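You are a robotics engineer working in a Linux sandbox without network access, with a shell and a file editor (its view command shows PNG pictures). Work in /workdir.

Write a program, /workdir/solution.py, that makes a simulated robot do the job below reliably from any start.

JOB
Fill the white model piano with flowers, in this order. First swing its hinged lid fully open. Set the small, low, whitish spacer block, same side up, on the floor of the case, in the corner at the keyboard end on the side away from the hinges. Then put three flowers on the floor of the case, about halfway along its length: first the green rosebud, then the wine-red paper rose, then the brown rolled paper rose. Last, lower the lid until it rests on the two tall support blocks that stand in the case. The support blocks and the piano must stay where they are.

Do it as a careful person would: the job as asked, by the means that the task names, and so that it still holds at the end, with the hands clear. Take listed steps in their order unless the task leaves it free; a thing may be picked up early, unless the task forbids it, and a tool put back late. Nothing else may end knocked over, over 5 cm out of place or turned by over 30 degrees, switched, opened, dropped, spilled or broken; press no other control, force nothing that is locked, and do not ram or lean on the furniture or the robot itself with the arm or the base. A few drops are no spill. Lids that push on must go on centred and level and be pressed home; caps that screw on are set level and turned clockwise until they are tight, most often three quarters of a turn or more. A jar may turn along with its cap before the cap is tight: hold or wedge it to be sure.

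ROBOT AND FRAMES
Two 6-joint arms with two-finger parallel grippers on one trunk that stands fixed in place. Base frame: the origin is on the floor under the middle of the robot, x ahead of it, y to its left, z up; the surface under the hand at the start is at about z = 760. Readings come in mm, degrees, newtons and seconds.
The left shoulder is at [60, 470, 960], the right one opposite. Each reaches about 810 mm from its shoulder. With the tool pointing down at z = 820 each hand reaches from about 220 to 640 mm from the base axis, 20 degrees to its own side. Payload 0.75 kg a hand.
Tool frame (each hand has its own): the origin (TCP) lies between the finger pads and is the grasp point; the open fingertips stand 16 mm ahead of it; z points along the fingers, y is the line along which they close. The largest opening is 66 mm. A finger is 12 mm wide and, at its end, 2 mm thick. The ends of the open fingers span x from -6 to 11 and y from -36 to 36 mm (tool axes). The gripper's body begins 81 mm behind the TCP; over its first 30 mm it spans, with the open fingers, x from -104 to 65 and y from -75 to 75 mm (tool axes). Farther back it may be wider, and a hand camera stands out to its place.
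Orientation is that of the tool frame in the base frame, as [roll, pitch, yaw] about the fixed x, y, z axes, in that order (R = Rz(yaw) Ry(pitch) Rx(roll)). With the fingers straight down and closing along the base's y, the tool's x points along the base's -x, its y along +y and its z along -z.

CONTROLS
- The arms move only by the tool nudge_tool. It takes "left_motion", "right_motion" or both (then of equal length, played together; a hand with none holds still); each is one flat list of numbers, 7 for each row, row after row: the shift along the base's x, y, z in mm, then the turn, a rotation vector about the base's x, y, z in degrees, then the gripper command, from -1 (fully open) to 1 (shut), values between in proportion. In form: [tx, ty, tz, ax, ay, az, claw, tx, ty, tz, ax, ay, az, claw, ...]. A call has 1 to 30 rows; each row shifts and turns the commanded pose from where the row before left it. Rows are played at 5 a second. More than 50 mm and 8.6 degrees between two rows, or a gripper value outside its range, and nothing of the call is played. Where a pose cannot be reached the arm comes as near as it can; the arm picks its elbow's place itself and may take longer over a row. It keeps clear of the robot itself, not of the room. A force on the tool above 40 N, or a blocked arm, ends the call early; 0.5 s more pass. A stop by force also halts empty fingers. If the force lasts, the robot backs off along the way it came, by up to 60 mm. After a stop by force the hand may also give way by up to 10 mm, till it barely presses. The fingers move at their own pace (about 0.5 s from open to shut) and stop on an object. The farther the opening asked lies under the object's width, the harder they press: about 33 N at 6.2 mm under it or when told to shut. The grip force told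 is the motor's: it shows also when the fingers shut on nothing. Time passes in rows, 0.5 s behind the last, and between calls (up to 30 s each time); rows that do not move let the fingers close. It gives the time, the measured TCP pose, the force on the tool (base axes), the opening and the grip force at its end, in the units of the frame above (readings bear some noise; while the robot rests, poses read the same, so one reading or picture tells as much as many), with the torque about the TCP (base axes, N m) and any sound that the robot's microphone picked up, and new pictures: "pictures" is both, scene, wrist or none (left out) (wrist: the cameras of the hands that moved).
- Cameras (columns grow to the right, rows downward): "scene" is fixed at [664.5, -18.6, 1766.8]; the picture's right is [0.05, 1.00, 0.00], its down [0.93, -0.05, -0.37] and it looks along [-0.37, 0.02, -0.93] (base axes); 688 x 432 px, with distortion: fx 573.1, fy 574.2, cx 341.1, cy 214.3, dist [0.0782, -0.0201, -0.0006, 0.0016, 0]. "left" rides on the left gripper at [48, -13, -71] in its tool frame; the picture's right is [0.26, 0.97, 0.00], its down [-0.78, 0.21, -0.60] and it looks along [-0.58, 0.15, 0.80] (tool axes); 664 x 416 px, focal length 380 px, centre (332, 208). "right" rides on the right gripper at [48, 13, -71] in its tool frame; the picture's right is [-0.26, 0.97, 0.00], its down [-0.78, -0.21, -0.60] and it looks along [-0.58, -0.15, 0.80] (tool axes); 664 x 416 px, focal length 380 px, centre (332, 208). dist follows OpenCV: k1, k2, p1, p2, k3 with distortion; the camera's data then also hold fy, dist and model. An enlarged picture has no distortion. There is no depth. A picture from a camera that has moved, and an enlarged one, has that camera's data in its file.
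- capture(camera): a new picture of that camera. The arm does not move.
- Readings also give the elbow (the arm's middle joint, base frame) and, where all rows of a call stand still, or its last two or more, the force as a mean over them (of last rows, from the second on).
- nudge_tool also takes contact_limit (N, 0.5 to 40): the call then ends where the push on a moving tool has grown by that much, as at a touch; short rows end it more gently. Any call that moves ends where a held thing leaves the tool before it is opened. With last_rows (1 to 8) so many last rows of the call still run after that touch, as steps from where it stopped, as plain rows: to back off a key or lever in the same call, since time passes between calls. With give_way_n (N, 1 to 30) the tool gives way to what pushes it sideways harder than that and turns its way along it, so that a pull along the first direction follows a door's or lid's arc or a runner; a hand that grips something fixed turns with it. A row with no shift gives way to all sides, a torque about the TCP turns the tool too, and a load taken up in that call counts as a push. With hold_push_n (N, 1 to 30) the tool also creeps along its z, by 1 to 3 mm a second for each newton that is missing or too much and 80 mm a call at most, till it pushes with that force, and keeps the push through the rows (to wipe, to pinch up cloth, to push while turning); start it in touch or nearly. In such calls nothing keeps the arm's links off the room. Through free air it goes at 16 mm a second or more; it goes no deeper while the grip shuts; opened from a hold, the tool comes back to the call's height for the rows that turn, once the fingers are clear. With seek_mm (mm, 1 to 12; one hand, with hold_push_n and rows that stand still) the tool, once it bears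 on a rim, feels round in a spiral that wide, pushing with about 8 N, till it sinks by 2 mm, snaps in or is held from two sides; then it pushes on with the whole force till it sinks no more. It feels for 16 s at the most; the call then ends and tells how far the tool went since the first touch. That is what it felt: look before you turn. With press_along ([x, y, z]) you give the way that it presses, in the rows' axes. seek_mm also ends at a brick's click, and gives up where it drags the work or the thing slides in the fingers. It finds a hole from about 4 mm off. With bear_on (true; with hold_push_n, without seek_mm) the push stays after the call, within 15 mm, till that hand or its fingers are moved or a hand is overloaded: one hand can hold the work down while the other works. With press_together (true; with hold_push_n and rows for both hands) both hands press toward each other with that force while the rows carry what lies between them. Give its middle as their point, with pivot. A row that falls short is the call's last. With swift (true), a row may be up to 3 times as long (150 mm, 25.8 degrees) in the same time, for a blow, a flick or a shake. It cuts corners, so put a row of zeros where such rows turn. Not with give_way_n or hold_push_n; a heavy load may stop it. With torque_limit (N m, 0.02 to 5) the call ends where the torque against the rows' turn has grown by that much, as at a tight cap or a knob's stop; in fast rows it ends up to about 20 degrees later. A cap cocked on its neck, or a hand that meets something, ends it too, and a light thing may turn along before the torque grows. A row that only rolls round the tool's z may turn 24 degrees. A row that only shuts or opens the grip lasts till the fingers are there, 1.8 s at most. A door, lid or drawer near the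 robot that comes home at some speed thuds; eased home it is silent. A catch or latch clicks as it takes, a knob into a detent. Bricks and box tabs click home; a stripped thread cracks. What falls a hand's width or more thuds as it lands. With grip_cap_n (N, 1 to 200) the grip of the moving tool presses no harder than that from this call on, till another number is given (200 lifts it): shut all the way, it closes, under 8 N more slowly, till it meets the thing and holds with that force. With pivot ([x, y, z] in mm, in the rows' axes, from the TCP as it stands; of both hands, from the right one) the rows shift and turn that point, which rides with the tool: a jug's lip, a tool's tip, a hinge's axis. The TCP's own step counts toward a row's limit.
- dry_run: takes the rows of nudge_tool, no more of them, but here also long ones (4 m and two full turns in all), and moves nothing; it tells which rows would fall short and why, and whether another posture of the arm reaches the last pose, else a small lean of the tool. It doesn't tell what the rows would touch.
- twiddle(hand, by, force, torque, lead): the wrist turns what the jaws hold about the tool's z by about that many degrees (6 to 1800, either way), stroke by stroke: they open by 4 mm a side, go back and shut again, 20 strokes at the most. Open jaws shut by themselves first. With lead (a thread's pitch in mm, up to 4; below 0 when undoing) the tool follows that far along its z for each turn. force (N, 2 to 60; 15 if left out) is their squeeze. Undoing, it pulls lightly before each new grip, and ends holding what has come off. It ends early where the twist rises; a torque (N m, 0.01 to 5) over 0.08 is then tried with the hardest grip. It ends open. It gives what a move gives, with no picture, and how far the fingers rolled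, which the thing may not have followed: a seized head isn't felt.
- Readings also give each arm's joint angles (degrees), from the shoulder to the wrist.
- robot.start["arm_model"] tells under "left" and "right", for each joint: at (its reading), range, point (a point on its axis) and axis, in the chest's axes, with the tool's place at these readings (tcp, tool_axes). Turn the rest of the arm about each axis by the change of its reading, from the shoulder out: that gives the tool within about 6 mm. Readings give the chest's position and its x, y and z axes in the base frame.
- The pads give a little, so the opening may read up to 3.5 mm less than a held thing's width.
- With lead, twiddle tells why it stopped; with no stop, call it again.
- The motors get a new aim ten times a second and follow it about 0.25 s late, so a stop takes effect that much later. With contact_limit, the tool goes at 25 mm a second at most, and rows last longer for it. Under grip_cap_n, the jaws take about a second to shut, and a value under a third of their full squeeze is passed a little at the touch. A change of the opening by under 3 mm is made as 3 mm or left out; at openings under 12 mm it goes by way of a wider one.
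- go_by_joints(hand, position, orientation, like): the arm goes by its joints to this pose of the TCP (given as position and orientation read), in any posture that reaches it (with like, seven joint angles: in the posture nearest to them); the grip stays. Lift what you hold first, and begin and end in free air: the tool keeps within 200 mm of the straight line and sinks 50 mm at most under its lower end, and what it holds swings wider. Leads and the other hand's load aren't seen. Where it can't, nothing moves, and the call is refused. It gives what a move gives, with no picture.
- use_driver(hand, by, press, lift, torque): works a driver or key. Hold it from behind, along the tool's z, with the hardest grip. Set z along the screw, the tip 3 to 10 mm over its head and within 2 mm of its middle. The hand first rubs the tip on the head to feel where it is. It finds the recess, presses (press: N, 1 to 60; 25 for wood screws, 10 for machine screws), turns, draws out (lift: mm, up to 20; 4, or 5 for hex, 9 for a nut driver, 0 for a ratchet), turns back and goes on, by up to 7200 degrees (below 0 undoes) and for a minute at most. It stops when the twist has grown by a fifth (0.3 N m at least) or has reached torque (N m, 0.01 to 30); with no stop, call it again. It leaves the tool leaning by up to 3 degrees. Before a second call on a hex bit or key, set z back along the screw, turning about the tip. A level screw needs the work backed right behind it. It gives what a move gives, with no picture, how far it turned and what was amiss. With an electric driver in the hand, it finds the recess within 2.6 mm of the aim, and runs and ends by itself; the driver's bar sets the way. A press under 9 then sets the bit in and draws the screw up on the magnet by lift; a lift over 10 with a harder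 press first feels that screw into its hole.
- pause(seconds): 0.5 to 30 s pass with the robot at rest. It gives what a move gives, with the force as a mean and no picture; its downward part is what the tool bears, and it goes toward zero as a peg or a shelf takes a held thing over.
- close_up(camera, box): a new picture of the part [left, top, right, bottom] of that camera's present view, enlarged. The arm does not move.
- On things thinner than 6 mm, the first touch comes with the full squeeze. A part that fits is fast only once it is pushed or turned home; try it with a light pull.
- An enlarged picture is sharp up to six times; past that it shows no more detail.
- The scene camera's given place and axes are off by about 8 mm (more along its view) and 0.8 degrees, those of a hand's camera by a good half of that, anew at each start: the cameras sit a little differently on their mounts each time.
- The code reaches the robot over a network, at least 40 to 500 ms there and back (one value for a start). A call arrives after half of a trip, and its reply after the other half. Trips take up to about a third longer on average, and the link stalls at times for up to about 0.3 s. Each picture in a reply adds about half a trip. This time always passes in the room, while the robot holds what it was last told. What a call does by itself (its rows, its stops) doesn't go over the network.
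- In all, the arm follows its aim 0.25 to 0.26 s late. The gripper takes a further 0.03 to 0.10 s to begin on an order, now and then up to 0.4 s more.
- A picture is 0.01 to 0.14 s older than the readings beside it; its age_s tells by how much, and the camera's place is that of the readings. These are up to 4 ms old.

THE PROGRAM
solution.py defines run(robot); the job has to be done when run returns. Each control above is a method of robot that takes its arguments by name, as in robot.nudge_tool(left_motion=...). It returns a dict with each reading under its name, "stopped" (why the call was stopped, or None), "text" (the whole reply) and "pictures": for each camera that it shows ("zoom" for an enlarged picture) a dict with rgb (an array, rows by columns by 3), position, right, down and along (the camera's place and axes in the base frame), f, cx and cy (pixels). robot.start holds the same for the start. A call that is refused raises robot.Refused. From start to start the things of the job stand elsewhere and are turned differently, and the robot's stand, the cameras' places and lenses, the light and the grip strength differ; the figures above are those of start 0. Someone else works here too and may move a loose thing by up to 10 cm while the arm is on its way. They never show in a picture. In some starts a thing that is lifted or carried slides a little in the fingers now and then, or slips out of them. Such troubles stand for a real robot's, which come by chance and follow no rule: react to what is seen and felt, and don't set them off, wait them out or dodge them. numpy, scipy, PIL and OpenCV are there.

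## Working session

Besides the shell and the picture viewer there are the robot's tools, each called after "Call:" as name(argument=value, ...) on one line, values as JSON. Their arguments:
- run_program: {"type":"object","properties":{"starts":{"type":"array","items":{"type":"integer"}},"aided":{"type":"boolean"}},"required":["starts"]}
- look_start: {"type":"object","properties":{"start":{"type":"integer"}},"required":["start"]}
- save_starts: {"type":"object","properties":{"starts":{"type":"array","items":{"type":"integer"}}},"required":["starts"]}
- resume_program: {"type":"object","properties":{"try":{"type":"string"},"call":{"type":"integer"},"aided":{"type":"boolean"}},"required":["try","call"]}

Start 0 reads:
time: 0.0
left_position: [276.7, 87.4, 1112.2]
left_orientation: [179.5, -0.3, 179.9]
left_ft_force: [-0.3, 0.2, -0.5]
left_torque: [0.06, 0.02, 0.02]
left_width: 65.9
left_grasp_force: 0.1
left_joint angles: [60.5, 19.2, 0.0, 53.6, 0.1, 107.8, 60.3]
left_elbow: [136.1, 335.0, 1224.2]
right_position: [261.5, -125.1, 1113.3]
right_orientation: [-179.5, -0.1, 179.9]
right_ft_force: [-0.5, -0.7, 0.2]
right_torque: [-0.04, 0.0, 0.0]
right_width: 65.9
right_grasp_force: 0.0
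right_joint angles: [59.7, 9.6, 0.0, 67.5, -0.1, 103.5, 59.7]
right_elbow: [115.1, -375.9, 1246.1]
chest position: [-0.0, -0.0, 960.1]
chest axes: [[1.0, 0.0, 0.0], [0.0, 1.0, 0.0], [0.0, 0.0, 1.0]]
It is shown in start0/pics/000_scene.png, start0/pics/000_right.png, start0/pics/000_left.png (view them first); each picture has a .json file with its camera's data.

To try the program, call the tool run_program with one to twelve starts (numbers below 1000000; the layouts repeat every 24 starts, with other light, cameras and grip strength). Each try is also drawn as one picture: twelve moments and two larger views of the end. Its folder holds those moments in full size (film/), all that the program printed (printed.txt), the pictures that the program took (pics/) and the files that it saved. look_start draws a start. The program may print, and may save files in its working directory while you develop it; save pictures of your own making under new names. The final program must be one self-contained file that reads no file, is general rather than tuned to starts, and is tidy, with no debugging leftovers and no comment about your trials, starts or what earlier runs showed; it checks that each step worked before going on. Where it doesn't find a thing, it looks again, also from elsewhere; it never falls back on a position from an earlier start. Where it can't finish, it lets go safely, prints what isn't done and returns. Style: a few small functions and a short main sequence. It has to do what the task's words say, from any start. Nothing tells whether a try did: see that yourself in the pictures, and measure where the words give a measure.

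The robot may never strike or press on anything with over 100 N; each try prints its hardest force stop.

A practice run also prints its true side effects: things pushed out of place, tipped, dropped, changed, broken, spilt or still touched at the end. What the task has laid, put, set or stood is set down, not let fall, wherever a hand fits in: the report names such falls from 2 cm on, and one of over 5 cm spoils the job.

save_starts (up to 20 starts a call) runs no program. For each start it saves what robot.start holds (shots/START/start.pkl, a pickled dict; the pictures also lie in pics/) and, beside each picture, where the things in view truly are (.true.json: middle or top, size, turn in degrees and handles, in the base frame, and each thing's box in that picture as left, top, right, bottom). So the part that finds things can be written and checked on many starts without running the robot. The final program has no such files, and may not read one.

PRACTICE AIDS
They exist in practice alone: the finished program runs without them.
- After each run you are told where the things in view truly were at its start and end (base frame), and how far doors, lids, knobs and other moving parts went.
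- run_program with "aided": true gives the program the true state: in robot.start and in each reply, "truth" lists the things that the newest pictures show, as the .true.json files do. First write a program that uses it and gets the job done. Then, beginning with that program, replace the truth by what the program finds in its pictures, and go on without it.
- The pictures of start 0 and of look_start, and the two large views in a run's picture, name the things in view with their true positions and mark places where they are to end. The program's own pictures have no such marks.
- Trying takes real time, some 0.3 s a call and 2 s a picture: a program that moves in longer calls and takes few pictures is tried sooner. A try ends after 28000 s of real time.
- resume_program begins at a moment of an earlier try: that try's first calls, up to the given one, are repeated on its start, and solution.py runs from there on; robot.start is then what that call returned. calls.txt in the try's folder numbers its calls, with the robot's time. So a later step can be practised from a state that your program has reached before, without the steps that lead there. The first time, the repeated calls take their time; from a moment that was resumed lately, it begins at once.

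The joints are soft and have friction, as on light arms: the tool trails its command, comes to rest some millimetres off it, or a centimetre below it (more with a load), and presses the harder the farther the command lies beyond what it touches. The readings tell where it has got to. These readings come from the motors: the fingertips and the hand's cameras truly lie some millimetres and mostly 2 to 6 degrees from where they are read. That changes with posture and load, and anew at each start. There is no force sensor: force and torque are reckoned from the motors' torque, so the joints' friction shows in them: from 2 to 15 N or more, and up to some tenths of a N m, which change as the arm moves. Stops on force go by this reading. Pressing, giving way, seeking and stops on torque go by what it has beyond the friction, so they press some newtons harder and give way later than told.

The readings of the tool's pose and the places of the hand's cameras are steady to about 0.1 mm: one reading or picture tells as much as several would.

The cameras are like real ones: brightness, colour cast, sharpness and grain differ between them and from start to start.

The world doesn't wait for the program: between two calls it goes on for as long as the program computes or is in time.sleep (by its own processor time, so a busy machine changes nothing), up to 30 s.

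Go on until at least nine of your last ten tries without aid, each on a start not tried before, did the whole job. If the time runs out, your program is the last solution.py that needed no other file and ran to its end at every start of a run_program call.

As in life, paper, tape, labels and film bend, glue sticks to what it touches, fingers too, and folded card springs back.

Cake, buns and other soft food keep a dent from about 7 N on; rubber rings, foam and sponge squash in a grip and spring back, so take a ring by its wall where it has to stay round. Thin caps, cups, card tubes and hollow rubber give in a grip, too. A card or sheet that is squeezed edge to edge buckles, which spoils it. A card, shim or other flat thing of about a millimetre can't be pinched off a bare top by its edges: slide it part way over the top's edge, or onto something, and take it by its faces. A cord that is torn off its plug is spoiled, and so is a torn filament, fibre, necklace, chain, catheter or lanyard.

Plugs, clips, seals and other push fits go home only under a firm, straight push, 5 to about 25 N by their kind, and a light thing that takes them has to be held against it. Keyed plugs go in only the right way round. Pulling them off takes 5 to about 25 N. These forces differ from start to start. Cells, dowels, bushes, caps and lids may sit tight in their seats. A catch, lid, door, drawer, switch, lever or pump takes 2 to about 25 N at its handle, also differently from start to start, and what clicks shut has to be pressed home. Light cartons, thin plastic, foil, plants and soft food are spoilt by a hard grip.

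```bash
cd /workdir; ls -laR . | head -50; cat start0/pics/*.json; nproc; free -g; python3 -V
```

```text
.:
total 16
drwxr-xr-x  4 agent agent 4096 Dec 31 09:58 .
drwxr-xr-x 22 root  root  4096 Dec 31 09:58 ..
drwxr-xr-x  2 agent agent 4096 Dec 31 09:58 pics
drwxr-xr-x  3 agent agent 4096 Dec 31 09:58 start0

./pics:
total 8
drwxr-xr-x 2 agent agent 4096 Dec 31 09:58 .
drwxr-xr-x 4 agent agent 4096 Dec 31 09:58 ..

./start0:
total 12
drwxr-xr-x 3 agent agent 4096 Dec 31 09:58 .
drwxr-xr-x 4 agent agent 4096 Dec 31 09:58 ..
drwxr-xr-x 2 agent agent 4096 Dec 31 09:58 pics

./start0/pics:
total 1324
drwxr-xr-x 2 agent agent   4096 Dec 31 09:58 .
drwxr-xr-x 3 agent agent   4096 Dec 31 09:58 ..
-rw-r--r-- 1 agent agent    193 Jan  1  1970 000_left.json
-rw-r--r-- 1 agent agent 384719 Jan  1  1970 000_left.png
-rw-r--r-- 1 agent agent    199 Jan  1  1970 000_right.json
-rw-r--r-- 1 agent agent 470255 Jan  1  1970 000_right.png
-rw-r--r-- 1 agent agent    272 Jan  1  1970 000_scene.json
-rw-r--r-- 1 agent agent 477150 Jan  1  1970 000_scene.png
{"position": [229.4, 73.6, 1183.5], "right": [-0.2552, 0.9668, 0.0105], "down": [0.7789, 0.1992, 0.5947], "along": [0.5729, 0.16, -0.8038], "f": 379.6, "cx": 332.0, "cy": 208.0, "age_s": 0.034}{"position": [213.6, -111.7, 1185.0], "right": [0.2563, 0.9666, -0.0082], "down": [0.7767, -0.2009, 0.5969], "along": [0.5753, -0.1593, -0.8023], "f": 379.6, "cx": 332.0, "cy": 208.0, "age_s": 0.054}{"position": [664.5, -18.6, 1766.8], "right": [0.0505, 0.9987, 0.0], "down": [0.926, -0.0469, -0.3745], "along": [-0.374, 0.0189, -0.9272], "f": 573.1, "cx": 341.1, "cy": 214.3, "fy": 574.2, "dist": [0.0782, -0.0201, -0.0006, 0.0016, 0], "model": "radial", "age_s": 0.045}2
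               total        used        free      shared  buff/cache   available
Mem:               3           0           3           0           0           3
Swap:              0           0           0
Python 3.13.15
```

View /workdir/start0/pics/000_scene.png

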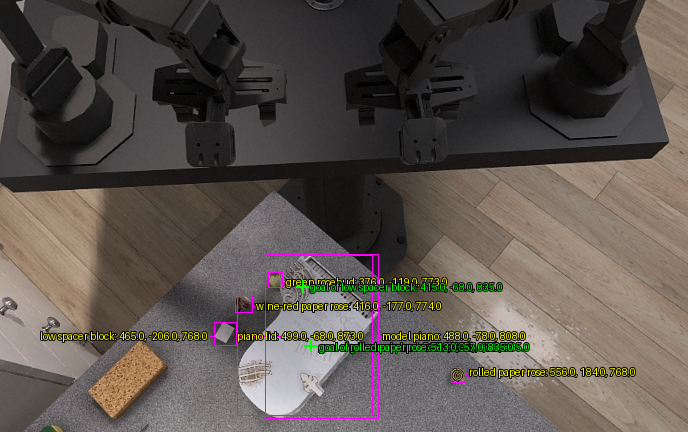

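View /workdir/start0/pics/000_right.png

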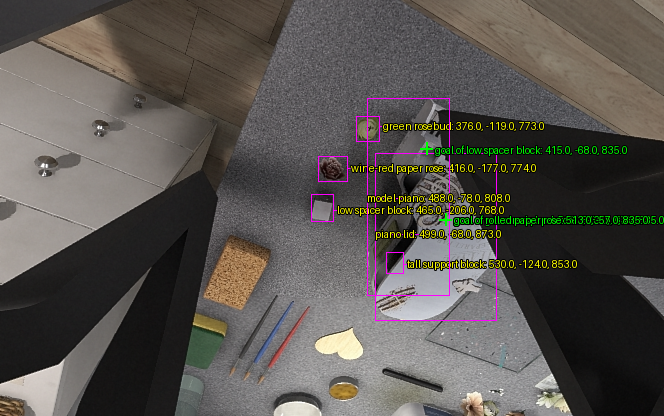

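View /workdir/start0/pics/000_left.png

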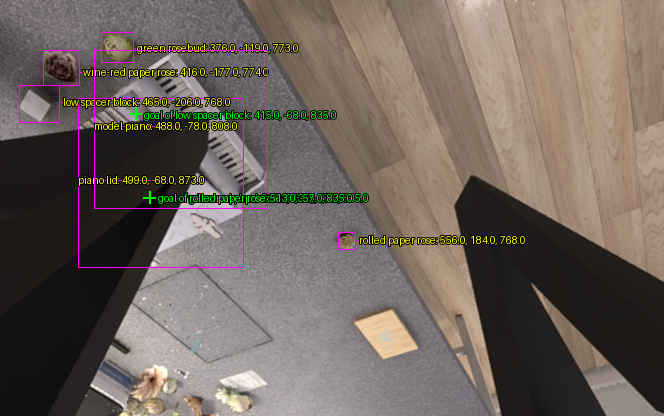

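Call:
save_starts(starts=[0,1,2,3,4,5,6,7,8,9,10,11])

```text
shots/0: start.pkl, pics/000_scene.true.json, pics/000_right.true.json, pics/000_left.true.json
shots/1: start.pkl, pics/000_scene.true.json, pics/000_right.true.json, pics/000_left.true.json
shots/2: start.pkl, pics/000_scene.true.json, pics/000_right.true.json, pics/000_left.true.json
shots/3: start.pkl, pics/000_scene.true.json, pics/000_right.true.json, pics/000_left.true.json
shots/4: start.pkl, pics/000_scene.true.json, pics/000_right.true.json, pics/000_left.true.json
shots/5: start.pkl, pics/000_scene.true.json, pics/000_right.true.json, pics/000_left.true.json
shots/6: start.pkl, pics/000_scene.true.json, pics/000_right.true.json, pics/000_left.true.json
shots/7: start.pkl, pics/000_scene.true.json, pics/000_right.true.json, pics/000_left.true.json
shots/8: start.pkl, pics/000_scene.true.json, pics/000_right.true.json, pics/000_left.true.json
shots/9: start.pkl, pics/000_scene.true.json, pics/000_right.true.json, pics/000_left.true.json
shots/10: start.pkl, pics/000_scene.true.json, pics/000_right.true.json, pics/000_left.true.json
shots/11: start.pkl, pics/000_scene.true.json, pics/000_right.true.json, pics/000_left.true.json
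```

```bash
cd /workdir; ls -la shots/0 shots/0/pics; cat shots/0/pics/000_scene.true.json; echo; cat shots/0/pics/000_right.true.json; echo; python3 -c "
import pickle
d=pickle.load(open('shots/0/start.pkl','rb'))
for k,v in d.items():
    if k=='pictures':
        for c,p in v.items(): print(c,{a:(b.shape if a=='rgb' else b) for a,b in p.items()})
    else: print(k,':',v)
"; pip list 2>/dev/null
```

```text
shots/0:
total 2508
drwxr-xr-x  3 agent agent    4096 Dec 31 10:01 .
drwxr-xr-x 14 agent agent    4096 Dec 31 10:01 ..
drwxr-xr-x  2 agent agent    4096 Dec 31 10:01 pics
-rw-r--r--  1 agent agent 2553709 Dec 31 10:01 start.pkl

shots/0/pics:
total 1292
drwxr-xr-x 2 agent agent   4096 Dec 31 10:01 .
drwxr-xr-x 3 agent agent   4096 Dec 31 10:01 ..
-rw-r--r-- 1 agent agent    193 Jan  1  1970 000_left.json
-rw-r--r-- 1 agent agent 377908 Jan  1  1970 000_left.png
-rw-r--r-- 1 agent agent   1475 Jan  1  1970 000_left.true.json
-rw-r--r-- 1 agent agent    199 Jan  1  1970 000_right.json
-rw-r--r-- 1 agent agent 443982 Jan  1  1970 000_right.png
-rw-r--r-- 1 agent agent   1487 Jan  1  1970 000_right.true.json
-rw-r--r-- 1 agent agent    272 Jan  1  1970 000_scene.json
-rw-r--r-- 1 agent agent 459315 Jan  1  1970 000_scene.png
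-rw-r--r-- 1 agent agent   1488 Jan  1  1970 000_scene.true.json
{"time_s": 0.0, "things": [{"name": "piano lid", "centre": [499.0, -68.0, 873.0], "handles": [[395.0, -80.0, 889.0]], "moves": "turns", "axis": [-0.71, 0.71, 0.0], "pivot": [569.0, -48.0, 857.0], "now": 11.9, "shut_open": [12.0, 96.0], "box": [237, 255, 372, 415]}, {"name": "low spacer block", "centre": [465.0, -206.0, 768.0], "size": [28.0, 24.0, 16.0], "yaw": 151.0, "tilt": 0, "foot_top_z": [760.0, 776.0], "box": [214, 322, 236, 345]}, {"name": "piano case front corner", "top": [415.0, -68.0, 835.0], "size": [52.0, 52.0], "yaw": -135.0}, {"name": "green rosebud", "centre": [376.0, -119.0, 773.0], "size": [25.0, 27.0, 26.0], "yaw": -112.0, "tilt": 0, "foot_top_z": [760.0, 786.0], "box": [268, 272, 282, 287]}, {"name": "piano case", "top": [513.0, -57.0, 835.0], "size": [80.0, 90.0], "yaw": -135.0}, {"name": "wine-red paper rose", "centre": [416.0, -177.0, 774.0], "size": [29.0, 39.0, 28.0], "yaw": -46.0, "tilt": 0, "foot_top_z": [760.0, 788.0], "box": [235, 295, 252, 312]}, {"name": "rolled paper rose", "centre": [556.0, 184.0, 768.0], "size": [25.0, 24.0, 15.0], "yaw": 31.0, "tilt": 0, "foot_top_z": [760.0, 775.0], "box": [451, 367, 465, 382]}, {"name": "tall support block", "centre": [530.0, -124.0, 853.0], "size": [28.0, 23.0, 36.0], "yaw": -135.0, "tilt": 0, "foot_top_z": [835.0, 871.0]}, {"name": "model piano", "centre": [488.0, -78.0, 808.0], "size": [155.0, 235.0, 97.0], "yaw": -135.0, "tilt": 0, "foot_top_z": [760.0, 857.0], "box": [265, 254, 378, 418]}]}
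{"time_s": 0.0, "things": [{"name": "piano lid", "centre": [499.0, -68.0, 873.0], "handles": [[395.0, -80.0, 889.0]], "moves": "turns", "axis": [-0.71, 0.71, 0.0], "pivot": [569.0, -48.0, 857.0], "now": 11.9, "shut_open": [12.0, 96.0], "box": [375, 153, 496, 320]}, {"name": "low spacer block", "centre": [465.0, -206.0, 768.0], "size": [28.0, 24.0, 16.0], "yaw": 151.0, "tilt": 0, "foot_top_z": [760.0, 776.0], "box": [311, 194, 333, 221]}, {"name": "piano case front corner", "top": [415.0, -68.0, 835.0], "size": [52.0, 52.0], "yaw": -135.0}, {"name": "green rosebud", "centre": [376.0, -119.0, 773.0], "size": [25.0, 27.0, 26.0], "yaw": -112.0, "tilt": 0, "foot_top_z": [760.0, 786.0], "box": [356, 116, 379, 141]}, {"name": "piano case", "top": [513.0, -57.0, 835.0], "size": [80.0, 90.0], "yaw": -135.0}, {"name": "wine-red paper rose", "centre": [416.0, -177.0, 774.0], "size": [29.0, 39.0, 28.0], "yaw": -46.0, "tilt": 0, "foot_top_z": [760.0, 788.0], "box": [318, 156, 347, 181]}, {"name": "rolled paper rose", "centre": [556.0, 184.0, 768.0], "size": [25.0, 24.0, 15.0], "yaw": 31.0, "tilt": 0, "foot_top_z": [760.0, 775.0]}, {"name": "tall support block", "centre": [530.0, -124.0, 853.0], "size": [28.0, 23.0, 36.0], "yaw": -135.0, "tilt": 0, "foot_top_z": [835.0, 871.0], "box": [386, 252, 403, 273]}, {"name": "model piano", "centre": [488.0, -78.0, 808.0], "size": [155.0, 235.0, 97.0], "yaw": -135.0, "tilt": 0, "foot_top_z": [760.0, 857.0], "box": [367, 98, 449, 295]}]}
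stopped : None
text : time: 0.0
left_position: [276.7, 87.4, 1112.2]
left_orientation: [179.5, -0.3, 179.9]
left_ft_force: [-0.3, 0.2, -0.5]
left_torque: [0.06, 0.02, 0.02]
left_width: 65.9
left_grasp_force: 0.1
left_joint angles: [60.5, 19.2, 0.0, 53.6, 0.1, 107.8, 60.3]
left_elbow: [136.1, 335.0, 1224.2]
right_position: [261.5, -125.1, 1113.3]
right_orientation: [-179.5, -0.1, 179.9]
right_ft_force: [-0.5, -0.7, 0.2]
right_torque: [-0.04, 0.0, 0.0]
right_width: 65.9
right_grasp_force: 0.0
right_joint angles: [59.7, 9.6, 0.0, 67.5, -0.1, 103.5, 59.7]
right_elbow: [115.1, -375.9, 1246.1]
chest position: [-0.0, -0.0, 960.1]
chest axes: [[1.0, 0.0, 0.0], [0.0, 1.0, 0.0], [0.0, 0.0, 1.0]]
time : 0.0
left_position : [276.7, 87.4, 1112.2]
left_orientation : [179.5, -0.3, 179.9]
left_ft_force : [-0.3, 0.2, -0.5]
left_torque : [0.06, 0.02, 0.02]
left_width : 65.9
left_grasp_force : 0.1
left_joint angles : [60.5, 19.2, 0.0, 53.6, 0.1, 107.8, 60.3]
left_elbow : [136.1, 335.0, 1224.2]
right_position : [261.5, -125.1, 1113.3]
right_orientation : [-179.5, -0.1, 179.9]
right_ft_force : [-0.5, -0.7, 0.2]
right_torque : [-0.04, 0.0, 0.0]
right_width : 65.9
right_grasp_force : 0.0
right_joint angles : [59.7, 9.6, 0.0, 67.5, -0.1, 103.5, 59.7]
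right_elbow : [115.1, -375.9, 1246.1]
chest position : [-0.0, -0.0, 960.1]
chest axes : [[1.0, 0.0, 0.0], [0.0, 1.0, 0.0], [0.0, 0.0, 1.0]]
scene {'position': array([ 664.5,  -18.6, 1766.8]), 'right': array([0.0505, 0.9987, 0.    ]), 'down': array([ 0.926 , -0.0469, -0.3745]), 'along': array([-0.374 ,  0.0189, -0.9272]), 'f': 573.1, 'cx': 341.1, 'cy': 214.3, 'fy': 574.2, 'dist': array([ 0.0782, -0.0201, -0.0006,  0.0016,  0.    ]), 'model': 'radial', 'age_s': 0.045, 'rgb': (432, 688, 3)}
right {'position': array([ 213.6, -111.7, 1185. ]), 'right': array([ 0.2563,  0.9666, -0.0082]), 'down': array([ 0.7767, -0.2009,  0.5969]), 'along': array([ 0.5753, -0.1593, -0.8023]), 'f': 379.6, 'cx': 332.0, 'cy': 208.0, 'age_s': 0.054, 'rgb': (416, 664, 3)}
left {'position': array([ 229.4,   73.6, 1183.5]), 'right': array([-0.2552,  0.9668,  0.0105]), 'down': array([0.7789, 0.1992, 0.5947]), 'along': array([ 0.5729,  0.16  , -0.8038]), 'f': 379.6, 'cx': 332.0, 'cy': 208.0, 'age_s': 0.034, 'rgb': (416, 664, 3)}
arm_model : {'left': {'at': [60.45, 19.24, 0.0, 53.63, 0.06, 107.76, 60.34], 'range': [[-175.0, 175.0], [-104.0, 70.0], [0.0, 0.0], [2.0, 178.0], [-175.0, 175.0], [-105.0, 126.0], [-175.0, 175.0]], 'point': [[60.0, 470.0, -48.1], [60.0, 470.0, 0.0], [60.0, 470.0, 0.0], [136.5, 335.1, 263.6], [230.7, 168.8, 322.5], [277.9, 85.7, 352.0], [277.2, 86.6, 247.3]], 'axis': [[0.0, 0.0, -1.0], [0.8699, 0.4932, 0.0], [0.0, 0.0, 0.0], [0.8699, 0.4932, 0.0], [-0.4713, 0.8313, -0.2946], [0.8701, 0.4929, -0.0009], [0.0062, -0.009, 0.9999]], 'slides': [False, False, False, False, False, False, False], 'tcp': [276.7, 87.5, 152.3], 'tool_axes': [[-1.0, 0.0014, 0.0054], [0.0014, 1.0, 0.009], [-0.0054, 0.009, -0.9999]]}, 'right': {'at': [59.74, 9.59, 0.0, 67.46, -0.09, 103.45, 59.73], 'range': [[-175.0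, 175.0], [-104.0, 70.0], [0.0, 0.0], [2.0, 178.0], [-175.0, 175.0], [-105.0, 126.0], [-175.0, 175.0]], 'point': [[60.0, -470.0, -48.0], [60.0, -470.0, 0.0], [60.0, -470.0, 0.0], [114.8, -376.1, 285.9], [213.0, -207.7, 330.7], [262.1, -123.6, 353.1], [261.8, -124.4, 248.4]], 'axis': [[0.0, 0.0, 1.0], [-0.8638, 0.5039, 0.0], [0.0, 0.0, 0.0], [-0.8638, 0.5039, 0.0], [0.4911, 0.8418, 0.2241], [-0.8636, 0.5042, -0.0015], [-0.0031, -0.0084, -1.0]], 'slides': [False, False, False, False, False, False, False], 'tcp': [261.5, -125.2, 153.4], 'tool_axes': [[-1.0, 0.001, 0.0023], [0.001, 1.0, -0.0084], [-0.0023, -0.0084, -1.0]]}}
```

Call:
save_starts(starts=[12,13,14,15,16,17,18,19,20,21,22,23])

```text
shots/12: start.pkl, pics/000_scene.true.json, pics/000_right.true.json, pics/000_left.true.json
shots/13: start.pkl, pics/000_scene.true.json, pics/000_right.true.json, pics/000_left.true.json
shots/14: start.pkl, pics/000_scene.true.json, pics/000_right.true.json, pics/000_left.true.json
shots/15: start.pkl, pics/000_scene.true.json, pics/000_right.true.json, pics/000_left.true.json
shots/16: start.pkl, pics/000_scene.true.json, pics/000_right.true.json, pics/000_left.true.json
shots/17: start.pkl, pics/000_scene.true.json, pics/000_right.true.json, pics/000_left.true.json
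shots/18: start.pkl, pics/000_scene.true.json, pics/000_right.true.json, pics/000_left.true.json
shots/19: start.pkl, pics/000_scene.true.json, pics/000_right.true.json, pics/000_left.true.json
shots/20: start.pkl, pics/000_scene.true.json, pics/000_right.true.json, pics/000_left.true.json
shots/21: start.pkl, pics/000_scene.true.json, pics/000_right.true.json, pics/000_left.true.json
shots/22: start.pkl, pics/000_scene.true.json, pics/000_right.true.json, pics/000_left.true.json
shots/23: start.pkl, pics/000_scene.true.json, pics/000_right.true.json, pics/000_left.true.json
```

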